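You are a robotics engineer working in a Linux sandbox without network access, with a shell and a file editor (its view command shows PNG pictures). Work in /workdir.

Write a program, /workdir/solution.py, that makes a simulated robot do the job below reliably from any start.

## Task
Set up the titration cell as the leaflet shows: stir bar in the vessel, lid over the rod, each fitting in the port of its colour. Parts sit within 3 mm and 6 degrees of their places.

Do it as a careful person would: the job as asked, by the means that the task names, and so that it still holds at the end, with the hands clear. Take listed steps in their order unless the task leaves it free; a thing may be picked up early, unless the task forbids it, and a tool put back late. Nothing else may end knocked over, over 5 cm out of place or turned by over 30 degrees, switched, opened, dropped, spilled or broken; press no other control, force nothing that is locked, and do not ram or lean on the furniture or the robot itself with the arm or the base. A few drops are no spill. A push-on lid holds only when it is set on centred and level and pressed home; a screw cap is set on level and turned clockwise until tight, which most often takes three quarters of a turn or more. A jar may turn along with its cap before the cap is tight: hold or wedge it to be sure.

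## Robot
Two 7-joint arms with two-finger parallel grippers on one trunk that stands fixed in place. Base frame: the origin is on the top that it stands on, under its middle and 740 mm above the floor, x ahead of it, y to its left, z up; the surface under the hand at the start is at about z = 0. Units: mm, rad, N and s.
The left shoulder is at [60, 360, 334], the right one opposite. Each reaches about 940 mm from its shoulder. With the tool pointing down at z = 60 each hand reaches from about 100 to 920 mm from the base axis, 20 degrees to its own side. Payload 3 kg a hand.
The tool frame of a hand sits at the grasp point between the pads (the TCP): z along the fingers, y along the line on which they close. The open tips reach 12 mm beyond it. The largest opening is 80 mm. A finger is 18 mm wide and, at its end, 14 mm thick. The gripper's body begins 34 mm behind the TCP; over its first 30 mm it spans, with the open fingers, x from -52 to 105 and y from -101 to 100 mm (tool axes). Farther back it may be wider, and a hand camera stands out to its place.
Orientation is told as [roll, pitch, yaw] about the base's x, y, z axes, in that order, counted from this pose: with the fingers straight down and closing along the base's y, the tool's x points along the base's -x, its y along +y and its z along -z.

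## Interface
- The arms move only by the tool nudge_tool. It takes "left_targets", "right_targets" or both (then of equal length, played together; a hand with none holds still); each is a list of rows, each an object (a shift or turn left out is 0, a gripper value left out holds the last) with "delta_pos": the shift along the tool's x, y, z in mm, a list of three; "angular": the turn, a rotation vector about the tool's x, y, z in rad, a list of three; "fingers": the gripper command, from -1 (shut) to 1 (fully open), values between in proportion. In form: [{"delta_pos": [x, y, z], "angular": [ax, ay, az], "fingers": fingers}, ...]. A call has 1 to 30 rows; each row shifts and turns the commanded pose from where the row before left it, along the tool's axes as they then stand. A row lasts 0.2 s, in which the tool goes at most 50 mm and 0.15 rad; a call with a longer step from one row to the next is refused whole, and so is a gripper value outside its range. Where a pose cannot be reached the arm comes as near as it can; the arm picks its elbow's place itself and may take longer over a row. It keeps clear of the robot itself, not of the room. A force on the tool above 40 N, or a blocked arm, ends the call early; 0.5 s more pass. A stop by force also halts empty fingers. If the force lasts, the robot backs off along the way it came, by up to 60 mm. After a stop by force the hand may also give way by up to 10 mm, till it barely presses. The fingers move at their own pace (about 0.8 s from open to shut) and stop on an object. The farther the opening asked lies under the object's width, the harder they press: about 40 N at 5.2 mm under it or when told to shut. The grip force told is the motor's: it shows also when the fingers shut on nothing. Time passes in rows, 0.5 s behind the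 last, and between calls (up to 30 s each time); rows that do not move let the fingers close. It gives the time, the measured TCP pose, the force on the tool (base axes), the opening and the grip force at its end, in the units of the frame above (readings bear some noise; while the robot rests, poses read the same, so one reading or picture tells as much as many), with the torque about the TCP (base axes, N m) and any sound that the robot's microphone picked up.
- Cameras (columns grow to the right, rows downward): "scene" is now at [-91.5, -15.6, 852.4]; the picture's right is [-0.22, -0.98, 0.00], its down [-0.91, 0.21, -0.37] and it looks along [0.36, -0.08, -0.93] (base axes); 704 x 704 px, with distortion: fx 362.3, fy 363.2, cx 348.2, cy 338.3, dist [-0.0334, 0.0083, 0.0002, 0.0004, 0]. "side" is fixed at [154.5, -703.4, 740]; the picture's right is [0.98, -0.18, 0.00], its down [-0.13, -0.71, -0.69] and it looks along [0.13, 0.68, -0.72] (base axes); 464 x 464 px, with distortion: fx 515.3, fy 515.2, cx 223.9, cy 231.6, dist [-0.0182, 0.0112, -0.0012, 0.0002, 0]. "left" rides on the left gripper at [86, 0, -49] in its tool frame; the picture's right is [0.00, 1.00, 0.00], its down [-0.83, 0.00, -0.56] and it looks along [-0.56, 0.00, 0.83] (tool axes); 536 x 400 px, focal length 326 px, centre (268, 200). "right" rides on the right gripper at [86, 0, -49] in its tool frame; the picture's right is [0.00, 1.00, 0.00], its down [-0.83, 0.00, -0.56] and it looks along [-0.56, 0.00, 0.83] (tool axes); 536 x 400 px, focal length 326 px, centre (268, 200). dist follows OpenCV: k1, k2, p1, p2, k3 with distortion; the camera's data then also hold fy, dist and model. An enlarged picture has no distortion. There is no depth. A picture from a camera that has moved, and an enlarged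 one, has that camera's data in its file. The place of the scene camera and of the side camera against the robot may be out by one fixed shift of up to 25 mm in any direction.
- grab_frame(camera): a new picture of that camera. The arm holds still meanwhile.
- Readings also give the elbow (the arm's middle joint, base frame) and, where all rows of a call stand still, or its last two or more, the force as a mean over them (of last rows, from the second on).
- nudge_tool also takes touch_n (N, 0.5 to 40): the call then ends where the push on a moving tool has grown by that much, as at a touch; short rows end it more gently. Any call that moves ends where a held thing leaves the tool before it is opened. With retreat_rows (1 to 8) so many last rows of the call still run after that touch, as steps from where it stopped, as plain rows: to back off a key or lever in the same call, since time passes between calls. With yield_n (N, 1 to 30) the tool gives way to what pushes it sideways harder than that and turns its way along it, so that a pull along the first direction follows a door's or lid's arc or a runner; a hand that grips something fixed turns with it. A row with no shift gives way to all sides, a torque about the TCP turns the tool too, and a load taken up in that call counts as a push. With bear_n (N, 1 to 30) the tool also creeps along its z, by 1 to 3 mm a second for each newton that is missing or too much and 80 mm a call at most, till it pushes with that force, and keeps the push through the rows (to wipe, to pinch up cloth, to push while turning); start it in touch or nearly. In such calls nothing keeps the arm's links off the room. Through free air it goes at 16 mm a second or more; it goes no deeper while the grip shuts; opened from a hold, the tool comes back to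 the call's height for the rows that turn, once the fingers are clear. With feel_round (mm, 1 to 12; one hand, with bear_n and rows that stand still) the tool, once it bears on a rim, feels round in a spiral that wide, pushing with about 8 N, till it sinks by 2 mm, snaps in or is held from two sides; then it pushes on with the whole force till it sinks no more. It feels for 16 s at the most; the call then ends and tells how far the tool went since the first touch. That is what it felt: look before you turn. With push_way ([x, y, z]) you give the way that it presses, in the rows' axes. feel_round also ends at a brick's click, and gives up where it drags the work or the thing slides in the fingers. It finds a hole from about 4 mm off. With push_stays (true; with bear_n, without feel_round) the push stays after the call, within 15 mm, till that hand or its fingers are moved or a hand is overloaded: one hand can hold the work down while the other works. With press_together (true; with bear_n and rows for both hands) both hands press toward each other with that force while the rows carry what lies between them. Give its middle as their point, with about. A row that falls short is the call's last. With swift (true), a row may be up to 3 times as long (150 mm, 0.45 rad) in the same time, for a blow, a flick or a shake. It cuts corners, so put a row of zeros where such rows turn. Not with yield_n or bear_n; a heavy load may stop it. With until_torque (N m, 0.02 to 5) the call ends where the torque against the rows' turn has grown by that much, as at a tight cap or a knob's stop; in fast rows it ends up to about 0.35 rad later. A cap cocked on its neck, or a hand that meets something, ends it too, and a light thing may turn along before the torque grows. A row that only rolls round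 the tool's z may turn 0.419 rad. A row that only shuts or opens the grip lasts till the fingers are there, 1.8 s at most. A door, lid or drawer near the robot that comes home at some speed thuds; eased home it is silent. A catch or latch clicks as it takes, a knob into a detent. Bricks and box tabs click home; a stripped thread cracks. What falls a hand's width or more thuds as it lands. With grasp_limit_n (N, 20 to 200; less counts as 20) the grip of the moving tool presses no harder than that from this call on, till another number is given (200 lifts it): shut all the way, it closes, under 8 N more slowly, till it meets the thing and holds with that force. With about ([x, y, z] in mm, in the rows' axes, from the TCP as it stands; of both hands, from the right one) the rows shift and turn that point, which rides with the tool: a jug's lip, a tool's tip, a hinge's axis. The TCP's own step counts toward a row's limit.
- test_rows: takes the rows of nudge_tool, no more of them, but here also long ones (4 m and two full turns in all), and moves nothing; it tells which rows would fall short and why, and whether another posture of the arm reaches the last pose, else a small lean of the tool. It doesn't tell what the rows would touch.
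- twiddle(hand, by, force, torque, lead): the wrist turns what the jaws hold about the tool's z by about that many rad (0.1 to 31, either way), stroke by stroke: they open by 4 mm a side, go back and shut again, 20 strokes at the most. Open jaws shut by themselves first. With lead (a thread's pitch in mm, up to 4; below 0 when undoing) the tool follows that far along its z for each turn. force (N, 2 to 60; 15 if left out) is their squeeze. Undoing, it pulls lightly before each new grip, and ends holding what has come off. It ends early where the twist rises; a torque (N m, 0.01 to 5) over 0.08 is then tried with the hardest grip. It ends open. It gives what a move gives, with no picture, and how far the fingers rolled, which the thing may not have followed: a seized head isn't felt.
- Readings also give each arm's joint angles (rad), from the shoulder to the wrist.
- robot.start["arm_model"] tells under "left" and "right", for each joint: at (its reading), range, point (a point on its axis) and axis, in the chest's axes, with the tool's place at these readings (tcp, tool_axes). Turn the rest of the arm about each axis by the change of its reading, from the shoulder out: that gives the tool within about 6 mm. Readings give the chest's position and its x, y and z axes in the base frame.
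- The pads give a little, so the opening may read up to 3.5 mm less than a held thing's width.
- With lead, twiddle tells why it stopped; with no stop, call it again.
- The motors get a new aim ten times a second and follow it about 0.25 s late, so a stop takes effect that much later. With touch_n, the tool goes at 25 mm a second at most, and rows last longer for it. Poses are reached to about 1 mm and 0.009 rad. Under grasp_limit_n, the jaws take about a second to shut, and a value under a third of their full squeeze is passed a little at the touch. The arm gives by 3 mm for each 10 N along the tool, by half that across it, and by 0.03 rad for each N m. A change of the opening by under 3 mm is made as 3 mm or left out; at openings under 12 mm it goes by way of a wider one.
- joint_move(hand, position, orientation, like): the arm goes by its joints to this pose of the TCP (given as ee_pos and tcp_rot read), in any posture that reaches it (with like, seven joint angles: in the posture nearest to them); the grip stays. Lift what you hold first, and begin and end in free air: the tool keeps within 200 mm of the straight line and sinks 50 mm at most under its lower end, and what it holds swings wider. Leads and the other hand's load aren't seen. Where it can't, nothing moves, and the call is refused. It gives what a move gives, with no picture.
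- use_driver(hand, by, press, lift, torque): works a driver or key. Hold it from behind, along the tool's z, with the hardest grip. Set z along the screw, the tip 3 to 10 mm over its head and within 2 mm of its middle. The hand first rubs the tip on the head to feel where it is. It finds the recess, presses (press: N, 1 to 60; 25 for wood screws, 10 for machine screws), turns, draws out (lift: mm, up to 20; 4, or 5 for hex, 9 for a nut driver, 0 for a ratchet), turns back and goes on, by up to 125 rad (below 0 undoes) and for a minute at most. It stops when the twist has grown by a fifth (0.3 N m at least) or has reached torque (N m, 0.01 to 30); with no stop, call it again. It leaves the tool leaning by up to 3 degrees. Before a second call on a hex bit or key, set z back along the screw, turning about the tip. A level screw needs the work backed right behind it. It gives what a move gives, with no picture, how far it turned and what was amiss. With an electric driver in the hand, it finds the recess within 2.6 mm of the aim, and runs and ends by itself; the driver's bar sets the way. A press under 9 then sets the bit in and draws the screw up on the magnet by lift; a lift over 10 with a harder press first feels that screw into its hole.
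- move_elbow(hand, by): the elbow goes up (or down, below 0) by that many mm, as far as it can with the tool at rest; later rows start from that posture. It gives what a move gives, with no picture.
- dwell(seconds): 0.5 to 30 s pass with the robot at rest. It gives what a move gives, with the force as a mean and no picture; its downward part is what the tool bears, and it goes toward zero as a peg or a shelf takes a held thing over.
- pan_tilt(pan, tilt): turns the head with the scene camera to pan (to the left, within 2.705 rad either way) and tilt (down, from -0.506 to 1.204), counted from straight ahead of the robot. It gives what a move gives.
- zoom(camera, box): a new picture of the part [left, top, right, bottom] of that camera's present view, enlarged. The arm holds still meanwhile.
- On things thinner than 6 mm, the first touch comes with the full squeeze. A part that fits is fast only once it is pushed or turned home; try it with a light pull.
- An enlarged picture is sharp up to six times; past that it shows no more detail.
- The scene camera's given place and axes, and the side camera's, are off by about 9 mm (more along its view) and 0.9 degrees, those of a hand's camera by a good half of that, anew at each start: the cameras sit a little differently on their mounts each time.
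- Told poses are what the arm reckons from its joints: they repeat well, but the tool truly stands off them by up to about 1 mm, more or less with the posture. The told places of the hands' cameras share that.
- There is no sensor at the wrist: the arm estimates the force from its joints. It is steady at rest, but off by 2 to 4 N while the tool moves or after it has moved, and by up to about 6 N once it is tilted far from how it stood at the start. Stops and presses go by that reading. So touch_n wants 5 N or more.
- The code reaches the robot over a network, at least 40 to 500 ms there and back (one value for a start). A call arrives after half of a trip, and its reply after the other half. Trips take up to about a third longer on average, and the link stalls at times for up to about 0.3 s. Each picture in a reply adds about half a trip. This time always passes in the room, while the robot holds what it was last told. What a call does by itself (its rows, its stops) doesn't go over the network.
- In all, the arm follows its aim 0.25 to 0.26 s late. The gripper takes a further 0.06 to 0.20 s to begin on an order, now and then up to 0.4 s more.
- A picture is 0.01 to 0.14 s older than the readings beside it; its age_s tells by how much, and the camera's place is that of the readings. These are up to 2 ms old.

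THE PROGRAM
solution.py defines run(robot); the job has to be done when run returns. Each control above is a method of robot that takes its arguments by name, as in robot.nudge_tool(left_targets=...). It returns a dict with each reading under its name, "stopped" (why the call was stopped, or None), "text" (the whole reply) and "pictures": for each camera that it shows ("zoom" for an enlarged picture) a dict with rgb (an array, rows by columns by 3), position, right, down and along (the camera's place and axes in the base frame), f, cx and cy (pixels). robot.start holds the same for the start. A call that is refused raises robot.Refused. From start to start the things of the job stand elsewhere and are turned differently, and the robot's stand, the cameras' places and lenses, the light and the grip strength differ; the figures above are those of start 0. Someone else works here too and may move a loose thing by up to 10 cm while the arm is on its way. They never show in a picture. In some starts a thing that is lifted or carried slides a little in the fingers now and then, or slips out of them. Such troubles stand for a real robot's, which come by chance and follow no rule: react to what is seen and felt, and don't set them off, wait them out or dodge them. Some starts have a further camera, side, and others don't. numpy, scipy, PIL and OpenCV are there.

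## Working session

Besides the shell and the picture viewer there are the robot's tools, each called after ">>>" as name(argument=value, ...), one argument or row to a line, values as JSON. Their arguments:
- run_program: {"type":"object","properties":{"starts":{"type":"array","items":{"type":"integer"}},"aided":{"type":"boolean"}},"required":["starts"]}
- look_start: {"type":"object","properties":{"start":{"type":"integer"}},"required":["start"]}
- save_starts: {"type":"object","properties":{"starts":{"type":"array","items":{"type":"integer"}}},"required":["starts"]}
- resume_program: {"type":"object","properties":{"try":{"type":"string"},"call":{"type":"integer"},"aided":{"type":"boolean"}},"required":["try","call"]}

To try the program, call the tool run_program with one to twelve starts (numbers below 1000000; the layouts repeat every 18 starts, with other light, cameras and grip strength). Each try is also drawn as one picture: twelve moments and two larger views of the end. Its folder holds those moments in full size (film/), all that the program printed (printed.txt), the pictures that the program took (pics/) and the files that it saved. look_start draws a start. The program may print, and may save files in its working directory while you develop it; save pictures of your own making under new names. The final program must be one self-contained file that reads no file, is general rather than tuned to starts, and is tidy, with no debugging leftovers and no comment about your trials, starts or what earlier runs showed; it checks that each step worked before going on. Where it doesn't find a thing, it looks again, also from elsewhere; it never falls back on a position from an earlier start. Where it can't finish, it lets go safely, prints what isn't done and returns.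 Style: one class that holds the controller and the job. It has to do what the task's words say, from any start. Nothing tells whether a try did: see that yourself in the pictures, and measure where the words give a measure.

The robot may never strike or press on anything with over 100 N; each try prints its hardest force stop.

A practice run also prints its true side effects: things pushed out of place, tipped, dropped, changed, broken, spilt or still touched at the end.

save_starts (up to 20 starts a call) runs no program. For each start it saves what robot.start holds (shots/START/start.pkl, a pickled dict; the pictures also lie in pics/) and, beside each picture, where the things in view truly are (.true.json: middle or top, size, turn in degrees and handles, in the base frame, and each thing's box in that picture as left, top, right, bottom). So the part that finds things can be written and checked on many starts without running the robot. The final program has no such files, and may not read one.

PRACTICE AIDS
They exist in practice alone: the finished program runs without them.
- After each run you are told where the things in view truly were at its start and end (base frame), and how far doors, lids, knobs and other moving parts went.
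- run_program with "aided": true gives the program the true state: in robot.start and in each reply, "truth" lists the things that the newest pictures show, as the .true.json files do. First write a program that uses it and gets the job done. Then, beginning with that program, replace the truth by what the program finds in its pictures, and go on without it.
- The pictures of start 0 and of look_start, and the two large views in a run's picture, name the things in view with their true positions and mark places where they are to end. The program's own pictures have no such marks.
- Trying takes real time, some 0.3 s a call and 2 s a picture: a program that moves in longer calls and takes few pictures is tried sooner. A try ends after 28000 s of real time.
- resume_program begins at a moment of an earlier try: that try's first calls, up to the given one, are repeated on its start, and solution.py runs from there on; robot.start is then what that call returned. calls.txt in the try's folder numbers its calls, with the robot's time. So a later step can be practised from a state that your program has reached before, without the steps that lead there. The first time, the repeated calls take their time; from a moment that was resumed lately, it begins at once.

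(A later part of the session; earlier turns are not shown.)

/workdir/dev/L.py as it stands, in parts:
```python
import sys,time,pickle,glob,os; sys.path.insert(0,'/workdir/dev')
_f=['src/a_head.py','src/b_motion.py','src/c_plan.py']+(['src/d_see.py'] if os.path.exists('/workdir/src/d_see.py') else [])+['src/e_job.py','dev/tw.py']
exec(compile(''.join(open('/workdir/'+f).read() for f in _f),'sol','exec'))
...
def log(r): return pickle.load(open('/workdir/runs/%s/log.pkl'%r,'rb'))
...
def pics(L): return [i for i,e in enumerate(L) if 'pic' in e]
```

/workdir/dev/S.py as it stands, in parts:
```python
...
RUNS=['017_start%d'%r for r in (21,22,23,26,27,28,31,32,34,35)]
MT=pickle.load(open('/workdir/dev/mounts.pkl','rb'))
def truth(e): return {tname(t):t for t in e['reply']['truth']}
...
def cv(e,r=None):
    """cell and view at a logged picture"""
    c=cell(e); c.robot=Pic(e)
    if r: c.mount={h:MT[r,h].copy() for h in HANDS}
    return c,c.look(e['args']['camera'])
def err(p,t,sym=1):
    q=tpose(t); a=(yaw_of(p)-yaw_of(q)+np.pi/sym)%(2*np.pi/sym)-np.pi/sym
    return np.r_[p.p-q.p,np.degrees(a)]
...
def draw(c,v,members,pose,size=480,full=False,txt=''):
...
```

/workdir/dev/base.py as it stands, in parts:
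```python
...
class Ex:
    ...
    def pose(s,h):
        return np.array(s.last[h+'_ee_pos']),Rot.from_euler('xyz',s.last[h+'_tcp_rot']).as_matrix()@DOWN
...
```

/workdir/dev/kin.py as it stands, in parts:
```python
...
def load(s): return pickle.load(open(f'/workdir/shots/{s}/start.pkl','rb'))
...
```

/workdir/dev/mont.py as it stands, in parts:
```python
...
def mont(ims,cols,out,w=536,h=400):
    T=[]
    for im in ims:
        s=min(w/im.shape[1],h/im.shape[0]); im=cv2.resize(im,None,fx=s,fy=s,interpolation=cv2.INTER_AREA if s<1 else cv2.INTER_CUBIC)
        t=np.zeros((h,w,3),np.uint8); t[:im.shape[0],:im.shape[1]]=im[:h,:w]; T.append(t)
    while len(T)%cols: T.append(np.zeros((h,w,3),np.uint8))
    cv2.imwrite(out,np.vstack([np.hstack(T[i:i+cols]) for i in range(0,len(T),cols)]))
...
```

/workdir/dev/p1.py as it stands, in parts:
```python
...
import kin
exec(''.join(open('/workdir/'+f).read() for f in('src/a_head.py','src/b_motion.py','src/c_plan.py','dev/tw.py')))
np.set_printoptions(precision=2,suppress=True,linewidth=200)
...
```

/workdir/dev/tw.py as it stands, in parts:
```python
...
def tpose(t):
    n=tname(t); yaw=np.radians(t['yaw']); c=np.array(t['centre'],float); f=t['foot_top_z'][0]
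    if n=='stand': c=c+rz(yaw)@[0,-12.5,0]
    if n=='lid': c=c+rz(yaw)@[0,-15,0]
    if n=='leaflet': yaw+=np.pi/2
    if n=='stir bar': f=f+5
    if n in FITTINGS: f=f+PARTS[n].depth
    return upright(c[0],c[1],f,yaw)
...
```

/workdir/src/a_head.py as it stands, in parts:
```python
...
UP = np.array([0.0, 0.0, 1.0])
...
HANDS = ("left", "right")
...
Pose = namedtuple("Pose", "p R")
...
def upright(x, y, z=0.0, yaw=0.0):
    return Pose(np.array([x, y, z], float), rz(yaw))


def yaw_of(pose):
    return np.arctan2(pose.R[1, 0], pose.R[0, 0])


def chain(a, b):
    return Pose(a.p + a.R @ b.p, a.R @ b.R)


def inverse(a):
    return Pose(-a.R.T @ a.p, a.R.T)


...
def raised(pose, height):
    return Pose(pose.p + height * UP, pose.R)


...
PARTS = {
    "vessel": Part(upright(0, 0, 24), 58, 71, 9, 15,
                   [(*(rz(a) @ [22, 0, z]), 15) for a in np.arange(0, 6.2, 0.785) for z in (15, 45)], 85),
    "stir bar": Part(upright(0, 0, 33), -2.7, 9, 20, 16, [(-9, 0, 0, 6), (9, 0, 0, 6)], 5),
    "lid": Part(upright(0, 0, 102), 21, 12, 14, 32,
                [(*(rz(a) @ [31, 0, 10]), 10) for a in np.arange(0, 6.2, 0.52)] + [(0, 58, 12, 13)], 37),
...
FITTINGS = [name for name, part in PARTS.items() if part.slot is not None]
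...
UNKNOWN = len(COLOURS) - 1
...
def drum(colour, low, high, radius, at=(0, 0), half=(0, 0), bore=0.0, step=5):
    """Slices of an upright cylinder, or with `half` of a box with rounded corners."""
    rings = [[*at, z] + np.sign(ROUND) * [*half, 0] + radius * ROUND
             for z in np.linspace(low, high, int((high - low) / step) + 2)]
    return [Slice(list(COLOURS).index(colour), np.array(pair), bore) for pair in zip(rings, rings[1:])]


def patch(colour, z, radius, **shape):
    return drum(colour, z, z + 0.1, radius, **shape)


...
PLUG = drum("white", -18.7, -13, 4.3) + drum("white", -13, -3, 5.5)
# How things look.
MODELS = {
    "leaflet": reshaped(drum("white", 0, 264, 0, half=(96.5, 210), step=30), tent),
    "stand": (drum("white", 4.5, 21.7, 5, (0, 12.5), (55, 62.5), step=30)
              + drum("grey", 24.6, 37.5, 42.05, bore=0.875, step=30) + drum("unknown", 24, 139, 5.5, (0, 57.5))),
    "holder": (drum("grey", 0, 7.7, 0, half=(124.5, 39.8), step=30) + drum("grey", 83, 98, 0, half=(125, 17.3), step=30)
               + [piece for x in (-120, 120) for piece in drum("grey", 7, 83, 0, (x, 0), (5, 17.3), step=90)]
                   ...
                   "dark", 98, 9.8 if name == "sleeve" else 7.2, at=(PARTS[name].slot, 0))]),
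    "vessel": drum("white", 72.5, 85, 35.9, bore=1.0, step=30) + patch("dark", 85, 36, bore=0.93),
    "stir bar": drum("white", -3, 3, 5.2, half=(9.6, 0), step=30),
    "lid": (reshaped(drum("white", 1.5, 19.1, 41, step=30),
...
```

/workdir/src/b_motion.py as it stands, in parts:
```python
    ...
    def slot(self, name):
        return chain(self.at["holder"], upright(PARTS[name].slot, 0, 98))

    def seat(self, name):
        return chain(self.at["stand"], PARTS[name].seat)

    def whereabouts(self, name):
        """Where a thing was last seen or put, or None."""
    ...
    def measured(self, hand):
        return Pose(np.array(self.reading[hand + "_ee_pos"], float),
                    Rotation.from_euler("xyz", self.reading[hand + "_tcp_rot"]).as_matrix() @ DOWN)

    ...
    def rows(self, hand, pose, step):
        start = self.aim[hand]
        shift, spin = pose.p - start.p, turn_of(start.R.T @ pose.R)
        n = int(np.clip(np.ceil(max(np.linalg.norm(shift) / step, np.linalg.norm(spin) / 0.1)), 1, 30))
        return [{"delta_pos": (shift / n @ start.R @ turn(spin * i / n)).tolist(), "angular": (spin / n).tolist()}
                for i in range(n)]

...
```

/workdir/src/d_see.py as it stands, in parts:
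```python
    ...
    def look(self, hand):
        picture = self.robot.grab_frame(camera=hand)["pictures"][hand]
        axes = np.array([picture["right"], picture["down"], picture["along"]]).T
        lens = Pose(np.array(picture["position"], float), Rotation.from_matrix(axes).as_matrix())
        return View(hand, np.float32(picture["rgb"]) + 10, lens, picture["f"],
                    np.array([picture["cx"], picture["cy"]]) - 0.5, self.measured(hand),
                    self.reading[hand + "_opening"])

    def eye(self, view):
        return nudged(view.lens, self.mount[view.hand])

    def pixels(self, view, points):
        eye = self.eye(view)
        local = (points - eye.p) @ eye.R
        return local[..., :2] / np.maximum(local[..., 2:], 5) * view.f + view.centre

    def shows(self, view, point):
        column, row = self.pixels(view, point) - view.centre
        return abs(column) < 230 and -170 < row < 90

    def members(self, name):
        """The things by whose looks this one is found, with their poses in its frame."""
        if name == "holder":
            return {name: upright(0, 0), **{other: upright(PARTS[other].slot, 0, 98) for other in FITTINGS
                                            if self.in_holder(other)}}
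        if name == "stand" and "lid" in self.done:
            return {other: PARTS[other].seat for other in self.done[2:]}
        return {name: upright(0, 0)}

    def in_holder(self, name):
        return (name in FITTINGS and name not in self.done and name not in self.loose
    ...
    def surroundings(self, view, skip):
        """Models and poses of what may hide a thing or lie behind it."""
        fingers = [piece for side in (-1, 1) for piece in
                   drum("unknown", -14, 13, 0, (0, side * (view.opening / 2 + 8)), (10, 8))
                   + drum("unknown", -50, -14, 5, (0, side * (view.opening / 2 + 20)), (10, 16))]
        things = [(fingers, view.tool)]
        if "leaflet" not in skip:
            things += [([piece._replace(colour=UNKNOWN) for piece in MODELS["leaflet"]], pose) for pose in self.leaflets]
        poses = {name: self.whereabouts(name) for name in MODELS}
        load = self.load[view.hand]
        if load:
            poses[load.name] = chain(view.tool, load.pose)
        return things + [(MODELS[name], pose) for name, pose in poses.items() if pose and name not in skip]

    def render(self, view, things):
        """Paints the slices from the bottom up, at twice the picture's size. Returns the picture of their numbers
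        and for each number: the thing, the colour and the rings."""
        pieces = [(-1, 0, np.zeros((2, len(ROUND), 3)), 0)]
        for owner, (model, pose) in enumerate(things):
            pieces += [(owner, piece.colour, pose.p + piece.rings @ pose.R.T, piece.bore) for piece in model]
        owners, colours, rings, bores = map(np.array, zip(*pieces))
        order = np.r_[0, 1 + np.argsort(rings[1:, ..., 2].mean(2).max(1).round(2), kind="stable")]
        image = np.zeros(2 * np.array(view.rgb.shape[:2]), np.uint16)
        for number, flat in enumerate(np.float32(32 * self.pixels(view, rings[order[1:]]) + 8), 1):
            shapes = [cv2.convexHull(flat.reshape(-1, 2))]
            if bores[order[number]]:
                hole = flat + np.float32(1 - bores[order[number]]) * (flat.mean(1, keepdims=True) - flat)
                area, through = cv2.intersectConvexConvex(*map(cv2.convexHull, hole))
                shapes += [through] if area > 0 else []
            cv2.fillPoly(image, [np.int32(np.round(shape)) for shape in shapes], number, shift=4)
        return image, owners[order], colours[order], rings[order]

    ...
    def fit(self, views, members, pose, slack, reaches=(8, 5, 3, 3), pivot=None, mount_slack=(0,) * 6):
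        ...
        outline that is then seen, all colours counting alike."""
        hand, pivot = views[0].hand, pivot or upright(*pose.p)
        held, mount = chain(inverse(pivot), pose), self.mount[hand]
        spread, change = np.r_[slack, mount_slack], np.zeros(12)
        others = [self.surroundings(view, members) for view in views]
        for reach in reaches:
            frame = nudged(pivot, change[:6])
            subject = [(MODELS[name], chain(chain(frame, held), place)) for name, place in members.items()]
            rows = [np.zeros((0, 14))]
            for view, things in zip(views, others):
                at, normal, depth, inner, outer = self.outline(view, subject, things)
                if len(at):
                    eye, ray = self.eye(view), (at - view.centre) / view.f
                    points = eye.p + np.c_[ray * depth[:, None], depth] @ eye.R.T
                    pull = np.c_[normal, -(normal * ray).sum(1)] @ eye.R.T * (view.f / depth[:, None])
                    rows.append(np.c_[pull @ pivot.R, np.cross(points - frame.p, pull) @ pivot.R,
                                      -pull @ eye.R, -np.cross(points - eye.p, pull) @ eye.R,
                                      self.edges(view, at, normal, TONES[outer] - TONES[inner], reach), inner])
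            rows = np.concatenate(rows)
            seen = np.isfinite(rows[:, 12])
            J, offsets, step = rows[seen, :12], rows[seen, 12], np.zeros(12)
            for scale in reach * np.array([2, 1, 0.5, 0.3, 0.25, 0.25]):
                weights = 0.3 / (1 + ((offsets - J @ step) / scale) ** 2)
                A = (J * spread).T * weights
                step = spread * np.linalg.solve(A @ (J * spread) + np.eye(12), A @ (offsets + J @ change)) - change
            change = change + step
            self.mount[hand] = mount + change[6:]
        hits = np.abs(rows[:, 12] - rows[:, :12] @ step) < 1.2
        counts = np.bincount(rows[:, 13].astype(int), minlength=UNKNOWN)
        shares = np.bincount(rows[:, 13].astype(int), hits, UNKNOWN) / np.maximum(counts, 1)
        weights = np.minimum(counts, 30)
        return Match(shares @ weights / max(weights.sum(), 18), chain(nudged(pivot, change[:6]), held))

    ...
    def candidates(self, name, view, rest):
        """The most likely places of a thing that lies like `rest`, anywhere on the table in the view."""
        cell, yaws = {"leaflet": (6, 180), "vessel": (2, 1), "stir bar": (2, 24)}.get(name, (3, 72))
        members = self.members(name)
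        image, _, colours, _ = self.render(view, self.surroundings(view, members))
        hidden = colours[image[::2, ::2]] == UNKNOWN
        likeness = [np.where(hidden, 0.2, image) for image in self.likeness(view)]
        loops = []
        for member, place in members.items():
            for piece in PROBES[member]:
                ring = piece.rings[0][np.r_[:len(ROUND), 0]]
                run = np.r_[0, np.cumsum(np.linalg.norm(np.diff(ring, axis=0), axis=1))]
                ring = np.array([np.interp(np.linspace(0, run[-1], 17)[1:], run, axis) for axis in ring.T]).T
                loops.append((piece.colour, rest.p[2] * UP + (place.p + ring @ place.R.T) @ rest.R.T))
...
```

```bash
cd /workdir/dev; cat > s3.py <<'E'
from S import *
cv2.setNumThreads(1); out=[]; rs=np.random.default_rng(0)
for r in RUNS[int(sys.argv[1])::2]:
    L=log(r)
    for i in pics(L):
        e=L[i]; st=e['stack']
        if st[1]!='close_in': continue
        c,v=cv(e,r); T=truth(e); cur=[n for n in PARTS if n not in c.done][0]
        if st[2]=='take': n='holder' if cur in FITTINGS else cur; p=c.whereabouts(cur).p+PARTS[cur].tips*UP
        else:
            n='stand'; p=c.seat(cur).p
            if np.hypot(*(c.measured(v.hand).p-p)[:2])>40: continue
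        if n not in T or not c.shows(v,p): continue
        t=tpose(T[n])
        if n=='stand' and 'lid' in c.done: t=raised(tpose(T['lid']),-102)
        for kind,d,a in (('near',3,.03),('far',rs.uniform(20,70),.4)):
            an=rs.uniform(0,6.3); g=chain(t,upright(d*np.cos(an),d*np.sin(an),0,rs.uniform(-a,a)))
            f=c.fit([v],c.members(n),g,(10,10,.5,.003,.003,.2),(12,8,5,3,3))
            q=chain(inverse(t),f.pose); out.append((r,i,n+('+lid' if n=='stand' and 'lid' in c.done else ''),cur,kind,f.support,np.r_[f.pose.p-t.p,np.degrees(yaw_of(q))*(n!='vessel')]))
        if n=='holder':
            f=c.fit([v],{cur:upright(0,0)},c.slot(cur),(2,2,.3,.01,.01,0),(5,3,3)); out.append((r,i,'fitting',cur,'near',f.support,np.r_[f.pose.p-tpose(T[cur]).p,0]))
            gone=[x for x in c.done if x in FITTINGS and c.shows(v,c.slot(x).p)]
            for x in gone[:1]:
                f=c.fit([v],{x:upright(0,0)},c.slot(x),(2,2,.3,.01,.01,0),(5,3,3)); out.append((r,i,'fitting',x,'far',f.support,np.full(4,99)))
pickle.dump(out,open('s3_%s.pkl'%sys.argv[1],'wb'))
E
cat > s3r.py <<'E'
from S import *
O=pickle.load(open('s3_0.pkl','rb'))+pickle.load(open('s3_1.pkl','rb'))
for n in sorted({x[2] for x in O}):
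    o=[x for x in O if x[2]==n and x[4]=='near']; E=np.array([x[6] for x in o])
    print(n,len(o),'support',np.percentile([x[5] for x in o],[0,5,25,50]),'rms',np.sqrt((E**2).mean(0)),'max',np.abs(E).max(0))
    print('   low',[('%.2f'%x[5],x[0][-2:],x[1],x[3][:5]) for x in sorted(o,key=lambda x:x[5])[:4]])
    print('   err',[('%.2f'%x[5],x[0][-2:],x[1],x[3][:5],'%.1f'%np.hypot(*x[6][:2])) for x in sorted(o,key=lambda x:-np.hypot(*x[6][:2]))[:4]])
    f=[x for x in O if x[2]==n and x[4]=='far' and (np.hypot(*x[6][:2])>3 or abs(x[6][3])>3)]
    print('   wrong',len(f),[('%.2f'%x[5],x[0][-2:],x[1],x[3][:5],int(np.hypot(*x[6][:2]))) for x in sorted(f,key=lambda x:-x[5])[:5]])
E
export OMP_NUM_THREADS=1 OPENBLAS_NUM_THREADS=1; time (python3 s3.py 0 & python3 s3.py 1; wait); python3 s3r.py
```

```text
fitting 120 support [0.51 0.75 0.89 0.95] rms [0.89 0.99 0.04 0.  ] max [2.71 3.52 0.12 0.  ]
   low [('0.51', '26', 243, 'dryin'), ('0.52', '26', 241, 'dryin'), ('0.69', '32', 228, 'elect'), ('0.72', '31', 212, 'dryin')]
   err [('0.84', '35', 171, 'sleev', '3.6'), ('0.94', '35', 169, 'sleev', '3.3'), ('0.91', '27', 140, 'sleev', '3.1'), ('0.90', '27', 138, 'sleev', '3.1')]
   wrong 79 [('0.21', '32', 144, 'sleev', 140), ('0.18', '22', 185, 'sleev', 140), ('0.17', '21', 249, 'sleev', 140), ('0.16', '27', 161, 'sleev', 140), ('0.16', '34', 195, 'sleev', 140)]
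holder 120 support [0.61 0.75 0.84 0.88] rms [0.94 0.92 0.31 0.26] max [3.04 3.34 0.91 0.73]
   low [('0.61', '26', 243, 'dryin'), ('0.61', '26', 241, 'dryin'), ('0.69', '23', 210, 'dryin'), ('0.69', '32', 228, 'elect')]
   err [('0.87', '35', 171, 'sleev', '3.4'), ('0.91', '32', 144, 'stopp', '3.1'), ('0.95', '35', 169, 'sleev', '2.9'), ('0.85', '32', 146, 'stopp', '2.9')]
   wrong 118 [('0.35', '22', 247, 'elect', 40), ('0.30', '28', 259, 'elect', 20), ('0.27', '21', 247, 'elect', 39), ('0.26', '32', 226, 'elect', 53), ('0.22', '28', 237, 'dryin', 40)]
lid 21 support [0.93 0.96 0.97 0.98] rms [0.65 0.79 0.35 0.28] max [1.21 2.33 0.7  0.64]
   low [('0.93', '28', 136, 'lid'), ('0.96', '21', 112, 'lid'), ('0.96', '21', 110, 'lid'), ('0.96', '26', 128, 'lid')]
   err [('0.98', '35', 148, 'lid', '2.4'), ('0.99', '35', 146, 'lid', '1.9'), ('0.98', '27', 103, 'lid', '1.4'), ('1.00', '27', 105, 'lid', '1.1')]
   wrong 21 [('0.11', '28', 127, 'lid', 44), ('0.07', '28', 136, 'lid', 47), ('0.07', '22', 101, 'lid', 52), ('0.07', '32', 104, 'lid', 41), ('0.07', '32', 106, 'lid', 34)]
stand 59 support [0.43 0.52 0.65 0.7 ] rms [1.25 1.09 0.4  0.87] max [3.53 4.29 1.42 4.67]
   low [('0.43', '28', 144, 'lid'), ('0.47', '21', 129, 'lid'), ('0.50', '28', 146, 'lid'), ('0.52', '22', 71, 'vesse')]
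   err [('0.50', '28', 146, 'lid', '5.5'), ('0.72', '23', 107, 'lid', '3.5'), ('0.83', '31', 116, 'lid', '3.2'), ('0.74', '31', 114, 'lid', '3.0')]
   wrong 59 [('0.30', '27', 91, 'stir ', 25), ('0.29', '31', 116, 'lid', 47), ('0.25', '22', 113, 'lid', 27), ('0.23', '21', 94, 'stir ', 46), ('0.21', '23', 84, 'stir ', 18)]
stand+lid 121 support [0.   0.87 0.91 0.94] rms [0.85 0.89 0.27 0.34] max [2.84 2.38 0.92 0.76]
   low [('0.00', '23', 222, 'dryin'), ('0.85', '32', 218, 'dryin'), ('0.85', '34', 270, 'elect'), ('0.86', '26', 254, 'dryin')]
   err [('0.96', '21', 175, 'stopp', '3.1'), ('0.97', '21', 173, 'stopp', '3.0'), ('0.00', '23', 222, 'dryin', '3.0'), ('0.92', '35', 248, 'dosin', '2.6')]
   wrong 121 [('0.22', '28', 249, 'dryin', 25), ('0.21', '26', 161, 'sleev', 36), ('0.19', '27', 196, 'tempe', 38), ('0.18', '27', 220, 'dosin', 23), ('0.17', '35', 203, 'stopp', 21)]
stir bar 29 support [0.   0.36 0.96 1.  ] rms [0.58 1.22 0.04 0.71] max [1.3  3.46 0.09 2.21]
   low [('0.00', '26', 84, 'stir '), ('0.33', '32', 63, 'stir '), ('0.41', '32', 86, 'stir '), ('0.42', '22', 83, 'stir ')]
   err [('1.00', '31', 85, 'stir ', '3.5'), ('0.45', '31', 87, 'stir ', '3.0'), ('0.00', '26', 84, 'stir ', '3.0'), ('0.97', '35', 81, 'stir ', '2.2')]
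   wrong 29 [('0.20', '28', 106, 'stir ', 18), ('0.00', '21', 85, 'stir ', 21), ('0.00', '21', 87, 'stir ', 39), ('0.00', '23', 75, 'stir ', 35), ('0.00', '23', 77, 'stir ', 50)]
vessel 20 support [0.5  0.53 0.67 0.75] rms [1.16 1.93 0.38 0.  ] max [2.94 3.71 1.06 0.  ]
   low [('0.50', '35', 59, 'vesse'), ('0.53', '22', 61, 'vesse'), ('0.54', '35', 57, 'vesse'), ('0.59', '28', 57, 'vesse')]
   err [('0.76', '23', 56, 'vesse', '4.0'), ('0.69', '23', 54, 'vesse', '3.8'), ('0.84', '31', 64, 'vesse', '3.5'), ('0.74', '31', 66, 'vesse', '3.4')]
   wrong 19 [('0.16', '35', 59, 'vesse', 28), ('0.13', '34', 59, 'vesse', 68), ('0.11', '32', 38, 'vesse', 58), ('0.10', '22', 61, 'vesse', 69), ('0.07', '23', 54, 'vesse', 71)]
real	0m25.459s
user	0m49.835s
sys	0m0.200s
```

```bash
cd /workdir/dev; cp mounts.pkl mounts_old.pkl; cat > s4.py <<'E'
from S import *
out={}
for r in RUNS:
    L=log(r)
    for h in HANDS:
        E=[L[i] for i in pics(L) if L[i]['stack'][1]=='calibrate' and L[i]['args']['camera']==h]
        if not E: print(r,h,'none'); out[r,h]=MT[r,h]; continue
        V=[cv(e)[1] for e in E]; c=cv(E[0])[0]; t=tpose(truth(E[0])['stand'])
        f=c.fit(V,c.members('stand'),chain(t,upright(4,-3,0,.02)),(10,10,.3,.001,.001,.1),(24,16,10,6,3,2),mount_slack=(6,6,8,.01,.01,.01))
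        out[r,h]=c.mount[h]; print(r[-2:],h[0],len(V),'%.2f'%f.support,err(f.pose,truth(E[0])['stand']),c.mount[h]*[1,1,1,1e3,1e3,1e3],(c.mount[h]-MT[r,h])*[1,1,1,1e3,1e3,1e3])
pickle.dump(out,open('mounts.pkl','wb'))
E
export OMP_NUM_THREADS=1 OPENBLAS_NUM_THREADS=1; python3 s4.py;  (python3 s3.py 0 & python3 s3.py 1; wait); python3 s3r.py | grep -v wrong
```

```text
21 l 5 0.96 [-0.41  0.24  0.04  0.15] [-0.38  3.02  0.22 -6.87  0.4  -1.5 ] [-0.5   0.33 -0.36  1.35  1.9   1.87]
21 r 5 0.98 [1.68 0.52 0.07 0.14] [-0.49 -1.74 -1.32 -2.93  2.97 -1.98] [-1.95  0.07 -0.67 -0.18  2.48 -1.68]
22 l 5 0.99 [0.42 0.01 0.05 0.43] [-3.66  0.02 11.75  1.09  1.56 -3.47] [-0.35 -0.06  0.21 -0.64  1.94 -4.84]
22 r 5 0.98 [ 1.43 -1.31 -0.11  0.04] [  0.33  -0.98 -12.95   4.31   8.51   0.99] [ 0.09 -0.6   0.12 -0.49 -1.26  0.99]
23 l 5 0.97 [0.01 1.21 0.17 0.53] [ -0.02   1.63   2.08 -13.54   7.13   2.89] [-0.82 -0.33 -0.09 -1.05  2.06 -4.16]
23 r 5 0.98 [ 0.86 -2.   -0.06  0.05] [ 0.8   5.49 -4.61 -1.93 -9.4  -7.27] [ 2.01 -0.98 -0.86 -2.17 -2.69  2.73]
26 l 5 0.99 [-0.21 -0.49  0.08 -0.34] [-1.09 -2.64 -1.94 -3.51 -3.09 -6.36] [ 0.09  0.3  -0.45  1.45 -1.06  9.88]
26 r 5 0.98 [ 0.28  0.57 -0.03  0.12] [  4.63   0.61 -11.11  -3.01  -0.54  -5.67] [-0.    0.87 -0.67  2.86  0.01  3.5 ]
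27 l 5 0.96 [-0.98  0.13 -0.01  0.15] [-1.29  0.01  0.68 10.74 -3.67 -4.87] [-1.07 -0.14 -0.51 -0.44  2.83 -8.  ]
27 r 5 0.97 [ 0.53  1.22 -0.05 -0.06] [ -3.89   5.03   5.47  12.23   9.18 -15.42] [-0.1  -1.46 -0.83 -2.49  0.94 -6.98]
28 l 5 0.99 [-0.71  0.34 -0.16 -0.21] [  8.     0.02 -10.62   6.5  -10.77  -0.95] [ 0.2   0.38  0.16  2.66 -2.62  4.97]
28 r 5 0.97 [ 1.45  0.37 -0.03  0.69] [ 2.3   5.38  2.53  0.54 -1.69 -2.41] [ 0.02 -1.4  -0.57 -3.88 -0.03 -8.14]
31 l 5 0.97 [ 0.15 -0.45  0.04  0.74] [ 2.53 -7.01 -3.02  1.6   1.37  0.05] [-0.71  0.49  0.05  1.52  3.17 -5.47]
31 r 5 0.98 [ 1.89  1.64  0.11 -0.02] [-1.67 -2.1  -2.19  1.84  3.03 -5.83] [-0.49  1.71  1.42  1.94 -2.08  0.11]
017_start32 left none
32 r 3 0.97 [ 1.85  0.48  0.01 -0.27] [ 0.31  1.44  1.52  3.22 -1.59 -1.57] [-1.57 -0.88 -1.06 -1.74 -0.28 -1.8 ]
34 l 5 0.99 [-0.84 -0.05  0.01 -0.12] [-3.02  2.58 -1.38  3.2  -0.42  1.05] [ 1.16  0.1  -0.61  1.61 -4.39 -0.4 ]
34 r 5 0.98 [-0.92 -1.85 -0.07  0.22] [-1.85  5.52  4.23  1.7   8.16 -1.9 ] [-0.54 -1.55 -0.55 -1.31  6.7  -1.98]
35 l 5 1.00 [-0.57 -0.03  0.15 -0.38] [ 2.03 -3.75 -1.41 -0.26  8.84  3.64] [ 1.06 -0.45  0.36 -1.86 -4.06  3.22]
35 r 5 1.00 [-1.07 -2.05 -0.07 -0.31] [-1.14 -1.32 -2.67  7.11 -6.05 -2.25] [  2.79  -0.69   0.29   1.47 -10.05   3.4 ]
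fitting 120 support [0.52 0.74 0.89 0.96] rms [0.95 1.06 0.04 0.  ] max [2.08 2.73 0.11 0.  ]
   low [('0.52', '26', 243, 'dryin'), ('0.52', '26', 241, 'dryin'), ('0.68', '32', 228, 'elect'), ('0.71', '21', 165, 'stopp')]
   err [('0.92', '35', 235, 'dosin', '2.8'), ('0.98', '35', 191, 'stopp', '2.6'), ('0.85', '35', 237, 'dosin', '2.5'), ('1.00', '32', 226, 'elect', '2.4')]
holder 120 support [0.57 0.74 0.84 0.88] rms [1.08 1.04 0.29 0.45] max [2.44 2.61 0.77 1.02]
   low [('0.57', '26', 243, 'dryin'), ('0.59', '26', 241, 'dryin'), ('0.66', '32', 228, 'elect'), ('0.67', '23', 210, 'dryin')]
   err [('0.89', '35', 171, 'sleev', '2.9'), ('0.84', '35', 191, 'stopp', '2.8'), ('0.88', '35', 237, 'dosin', '2.7'), ('0.94', '35', 235, 'dosin', '2.7')]
lid 21 support [0.92 0.96 0.97 0.98] rms [0.95 1.46 0.21 0.4 ] max [2.03 2.77 0.43 0.95]
   low [('0.92', '28', 136, 'lid'), ('0.96', '21', 112, 'lid'), ('0.96', '21', 110, 'lid'), ('0.96', '26', 128, 'lid')]
   err [('0.99', '35', 146, 'lid', '2.8'), ('0.98', '31', 105, 'lid', '2.8'), ('0.98', '35', 148, 'lid', '2.6'), ('0.99', '31', 107, 'lid', '2.4')]
stand 59 support [0.44 0.54 0.66 0.71] rms [1.36 1.32 0.3  0.7 ] max [3.05 4.05 0.66 3.51]
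   low [('0.44', '28', 144, 'lid'), ('0.49', '21', 129, 'lid'), ('0.52', '22', 71, 'vesse'), ('0.54', '28', 146, 'lid')]
   err [('0.54', '28', 146, 'lid', '4.3'), ('0.44', '28', 144, 'lid', '3.9'), ('0.85', '23', 107, 'lid', '3.4'), ('0.49', '21', 129, 'lid', '2.9')]
stand+lid 121 support [0.   0.86 0.9  0.94] rms [0.98 1.07 0.2  0.46] max [2.59 2.68 0.75 1.19]
   low [('0.00', '23', 222, 'dryin'), ('0.84', '34', 270, 'elect'), ('0.84', '28', 268, 'elect'), ('0.85', '23', 220, 'dryin')]
   err [('0.00', '23', 222, 'dryin', '3.0'), ('0.99', '35', 181, 'sleev', '2.8'), ('1.00', '35', 179, 'sleev', '2.8'), ('0.89', '32', 238, 'elect', '2.6')]
stir bar 29 support [0.   0.31 0.96 1.  ] rms [1.   1.32 0.05 0.63] max [2.12 2.88 0.19 1.73]
   low [('0.00', '26', 84, 'stir '), ('0.30', '31', 87, 'stir '), ('0.33', '32', 63, 'stir '), ('0.41', '22', 83, 'stir ')]
   err [('0.00', '26', 84, 'stir ', '3.0'), ('0.97', '32', 84, 'stir ', '2.4'), ('0.97', '34', 91, 'stir ', '2.3'), ('1.00', '31', 85, 'stir ', '2.3')]
vessel 20 support [0.52 0.53 0.69 0.73] rms [0.94 1.54 0.28 0.  ] max [1.97 3.22 0.54 0.  ]
   low [('0.52', '35', 59, 'vesse'), ('0.54', '22', 61, 'vesse'), ('0.57', '35', 57, 'vesse'), ('0.59', '32', 40, 'vesse')]
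   err [('0.57', '35', 57, 'vesse', '3.2'), ('0.52', '35', 59, 'vesse', '3.2'), ('0.85', '31', 64, 'vesse', '2.6'), ('0.73', '31', 66, 'vesse', '2.5')]
```

```bash
cd /workdir/dev; cat > s5.py <<'E'
from S import *
ims=[]
for r,i,n in eval(sys.argv[1]):
    r='017_start%d'%r; e=log(r)[i]; c,v=cv(e,r); T=truth(e); t=tpose(T[n])
    if n=='stand' and 'lid' in c.done: t=raised(tpose(T['lid']),-102)
    f=c.fit([v],c.members(n),t,(10,10,.5,.003,.003,.2),(12,8,5,3,3)); ims.append(draw(c,v,c.members(n),f.pose,txt='%s %d %.2f'%(r,i,f.support)))
mont(ims,4,'../v/a.png',480,480)
E
python3 s5.py "[(26,84,'stir bar'),(31,87,'stir bar'),(32,63,'stir bar'),(22,83,'stir bar'),(23,222,'stand'),(28,146,'stand'),(23,107,'stand'),(21,129,'stand'),(35,59,'vessel'),(22,61,'vessel'),(26,243,'holder'),(22,71,'stand')]"
```

```text
(no output)
```

View /workdir/v/a.png

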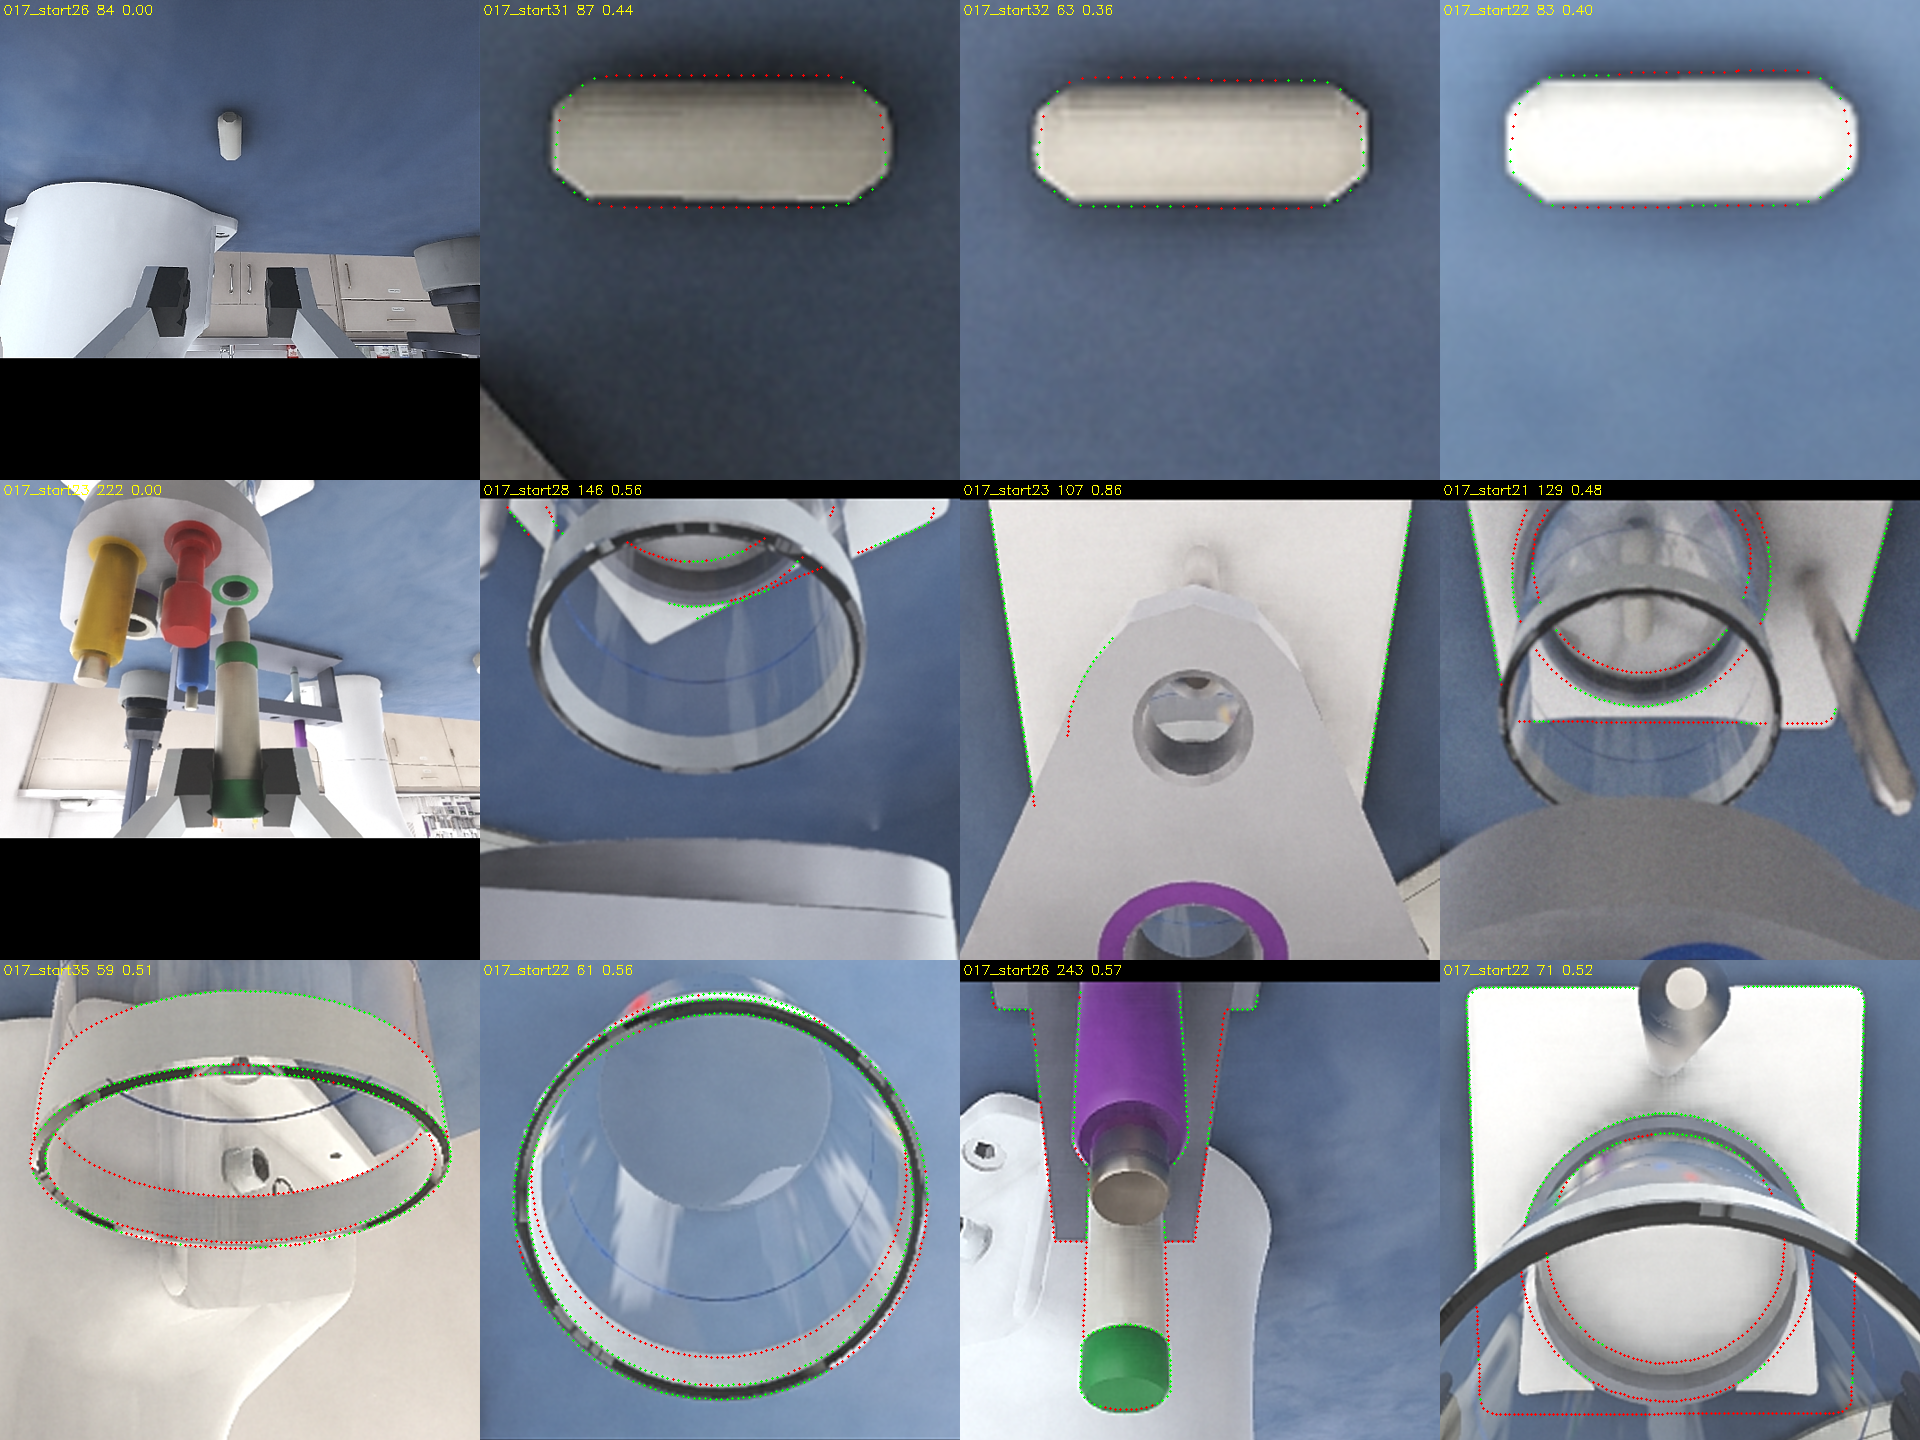

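```bash
cd /workdir && python3 - <<'E'
s=open('src/a_head.py').read()
s=s.replace('''"vessel": drum("white", 72.5, 85, 35.9, bore=1.0, step=30) + patch("dark", 85, 36, bore=0.93),''',
'''"vessel": (drum("white", 72.5, 85, 35.9, bore=1.0, step=30) + patch("dark", 85, 36, bore=0.93)
               + patch("unknown", 85.1, 31.5)),''')
s=s.replace('drum("white", -3, 3, 5.2, half=(9.6, 0), step=30)','drum("white", -2, 2, 4.2, half=(11, 0.9), step=30)')
s=s.replace('''# How things look.''','''GLASS = drum("unknown", 0, 70, 36.5)
# How things look.''')
open('src/a_head.py','w').write(s)
s=open('src/d_see.py').read()
s=s.replace('''        things = [(fingers, view.tool)]
        if "leaflet" not in skip:
            things += [([piece._replace(colour=UNKNOWN) for piece in MODELS["leaflet"]], pose) for pose in self.leaflets]
        poses =''','''        things = [(fingers, view.tool)]
        poses =''')
s=s.replace('''        return things + [(MODELS''','''        if poses["vessel"] and list(skip) != ["vessel"]:
            things.append((GLASS, poses["vessel"]))
        return things + [(MODELS''')
s=s.replace('''        image = np.zeros(2 * np.array(view.rgb.shape[:2]), np.uint16)
        for number, flat in enumerate(np.float32(32 * self.pixels(view, rings[order[1:]]) + 8), 1):
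''','''        image, eye = np.zeros(2 * np.array(view.rgb.shape[:2]), np.uint16), self.eye(view)
        order = order[(order == 0) | ((rings[order] - eye.p) @ eye.R[:, 2] > 5).all((1, 2))]
        for number, flat in enumerate(np.float32(32 * self.pixels(view, rings[order[1:]]) + 8), 1):
''')
s=s.replace('''        image, _, colours, _ = self.render(view, self.surroundings(view, members))
''','''        leaflets = [([piece._replace(colour=UNKNOWN) for piece in MODELS["leaflet"]], pose)
                    for pose in self.leaflets if name != "leaflet"]
        image, _, colours, _ = self.render(view, self.surroundings(view, members) + leaflets)
''')
s=s.replace("rows = [np.zeros((0, 14))]","rows = [np.zeros((0, 15))]").replace("reach), inner])","reach), inner,\n                                      np.maximum(1.2, 0.7 * view.f / depth)])")
s=s.replace("step) < 1.2","step) < rows[:, 14]")
s=s.replace("weights = 0.3 / (1 +","weights = min(0.5, 25 * len(views) / max(len(J), 1)) / (1 +")
s=s.replace('''for other in self.done[2:]}
''','''for other in self.done[2:]}
        if name == "stand" and "vessel" in self.done:
            return {name: upright(0, 0), "vessel": PARTS["vessel"].seat}
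''')
open('src/d_see.py','w').write(s)
s=open('dev/s4.py').read()
s=s.replace("out[r,h]=MT[r,h]; continue","out[r,h]=MT[r,h]; out[r,h,'b']=np.zeros(4); continue").replace("out[r,h]=c.mount[h];","out[r,h]=c.mount[h]; out[r,h,'b']=err(f.pose,truth(E[0])['stand']);")
open('dev/s4.py','w').write(s)
s=open('dev/s3.py').read()
s=s.replace("        for kind,d,a in (('near',3,.03)","        t=Pose(t.p+MT[r,v.hand,'b'][:3],t.R)\n        for kind,d,a in (('near',2,.02)").replace("(10,10,.5,.003,.003,.2)","(3,3,.5,.002,.002,.05)").replace("tpose(T[cur]).p,0]","tpose(T[cur]).p-MT[r,v.hand,'b'][:3],0]")
open('dev/s3.py','w').write(s)
E
cd dev; export OMP_NUM_THREADS=1 OPENBLAS_NUM_THREADS=1; python3 s4.py >/dev/null;  (python3 s3.py 0 & python3 s3.py 1; wait); python3 s3r.py
```

```text
fitting 120 support [0.57 0.78 0.92 0.98] rms [0.47 0.54 0.05 0.  ] max [1.1  1.59 0.11 0.  ]
   low [('0.57', '26', 241, 'dryin'), ('0.60', '26', 243, 'dryin'), ('0.68', '32', 228, 'elect'), ('0.75', '31', 212, 'dryin')]
   err [('0.96', '22', 128, 'sleev', '1.6'), ('0.84', '27', 211, 'dosin', '1.5'), ('1.00', '28', 257, 'elect', '1.4'), ('0.85', '22', 130, 'sleev', '1.3')]
   wrong 80 [('0.28', '32', 144, 'sleev', 140), ('0.22', '34', 195, 'sleev', 140), ('0.22', '22', 185, 'sleev', 140), ('0.20', '32', 146, 'sleev', 140), ('0.19', '31', 188, 'sleev', 140)]
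holder 120 support [0.53 0.77 0.87 0.91] rms [0.55 0.52 0.12 0.43] max [1.64 1.33 0.39 0.92]
   low [('0.53', '26', 243, 'dryin'), ('0.54', '26', 241, 'dryin'), ('0.63', '23', 210, 'dryin'), ('0.72', '32', 228, 'elect')]
   err [('0.92', '27', 233, 'dryin', '1.7'), ('0.79', '31', 210, 'dryin', '1.6'), ('0.76', '31', 212, 'dryin', '1.5'), ('0.90', '27', 235, 'dryin', '1.5')]
   wrong 119 [('0.35', '22', 247, 'elect', 38), ('0.29', '28', 259, 'elect', 21), ('0.25', '21', 247, 'elect', 39), ('0.21', '28', 237, 'dryin', 40), ('0.21', '27', 186, 'tempe', 30)]
lid 21 support [0.94 0.96 0.97 0.98] rms [0.66 0.61 0.11 0.46] max [1.55 1.03 0.21 1.13]
   low [('0.94', '28', 136, 'lid'), ('0.96', '21', 112, 'lid'), ('0.96', '32', 104, 'lid'), ('0.96', '26', 128, 'lid')]
   err [('0.97', '31', 105, 'lid', '1.9'), ('1.00', '34', 137, 'lid', '1.5'), ('0.99', '34', 135, 'lid', '1.4'), ('1.00', '27', 105, 'lid', '1.3')]
   wrong 21 [('0.12', '28', 127, 'lid', 47), ('0.09', '28', 136, 'lid', 47), ('0.08', '21', 112, 'lid', 64), ('0.07', '34', 137, 'lid', 34), ('0.06', '34', 135, 'lid', 26)]
stand 59 support [0.75 0.86 0.9  0.92] rms [0.6  0.54 0.14 0.27] max [3.73 3.24 0.35 0.78]
   low [('0.75', '23', 105, 'lid'), ('0.82', '28', 144, 'lid'), ('0.84', '27', 73, 'vesse'), ('0.86', '23', 107, 'lid')]
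   err [('0.86', '23', 107, 'lid', '4.9'), ('0.75', '23', 105, 'lid', '1.6'), ('0.93', '35', 70, 'vesse', '1.0'), ('0.82', '28', 144, 'lid', '0.9')]
   wrong 58 [('0.37', '34', 147, 'lid', 67), ('0.27', '22', 71, 'vesse', 29), ('0.27', '21', 76, 'vesse', 29), ('0.26', '35', 132, 'stir ', 40), ('0.26', '27', 91, 'stir ', 26)]
stand+lid 121 support [0.81 0.86 0.91 0.94] rms [0.48 0.48 0.11 0.47] max [1.24 1.18 0.51 1.32]
   low [('0.81', '26', 254, 'dryin'), ('0.85', '27', 270, 'elect'), ('0.85', '28', 268, 'elect'), ('0.86', '34', 270, 'elect')]
   err [('0.94', '26', 275, 'elect', '1.6'), ('0.94', '26', 277, 'elect', '1.6'), ('0.87', '23', 240, 'elect', '1.4'), ('0.94', '22', 197, 'tempe', '1.3')]
   wrong 121 [('0.21', '26', 161, 'sleev', 35), ('0.20', '28', 249, 'dryin', 26), ('0.19', '32', 133, 'sleev', 23), ('0.18', '27', 220, 'dosin', 23), ('0.18', '32', 238, 'elect', 35)]
stir bar 29 support [0.91 0.96 1.   1.  ] rms [0.42 0.56 0.05 0.42] max [0.93 1.39 0.13 1.1 ]
   low [('0.91', '26', 84, 'stir '), ('0.95', '34', 91, 'stir '), ('0.96', '28', 83, 'stir '), ('0.98', '26', 106, 'stir ')]
   err [('1.00', '32', 84, 'stir ', '1.4'), ('0.96', '28', 83, 'stir ', '1.4'), ('1.00', '28', 81, 'stir ', '1.4'), ('1.00', '35', 81, 'stir ', '0.9')]
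   wrong 29 [('0.04', '28', 106, 'stir ', 28), ('0.00', '21', 85, 'stir ', 21), ('0.00', '21', 87, 'stir ', 39), ('0.00', '23', 75, 'stir ', 35), ('0.00', '23', 77, 'stir ', 50)]
vessel 20 support [0.68 0.69 0.79 0.87] rms [0.71 0.72 0.16 0.  ] max [1.34 1.23 0.3  0.  ]
   low [('0.68', '22', 59, 'vesse'), ('0.69', '28', 57, 'vesse'), ('0.72', '35', 59, 'vesse'), ('0.74', '32', 40, 'vesse')]
   err [('0.93', '34', 61, 'vesse', '1.8'), ('0.80', '35', 57, 'vesse', '1.5'), ('0.90', '34', 59, 'vesse', '1.5'), ('0.85', '27', 63, 'vesse', '1.4')]
   wrong 20 [('0.27', '35', 59, 'vesse', 29), ('0.18', '34', 59, 'vesse', 69), ('0.11', '22', 61, 'vesse', 69), ('0.11', '28', 59, 'vesse', 40), ('0.10', '26', 60, 'vesse', 68)]
```

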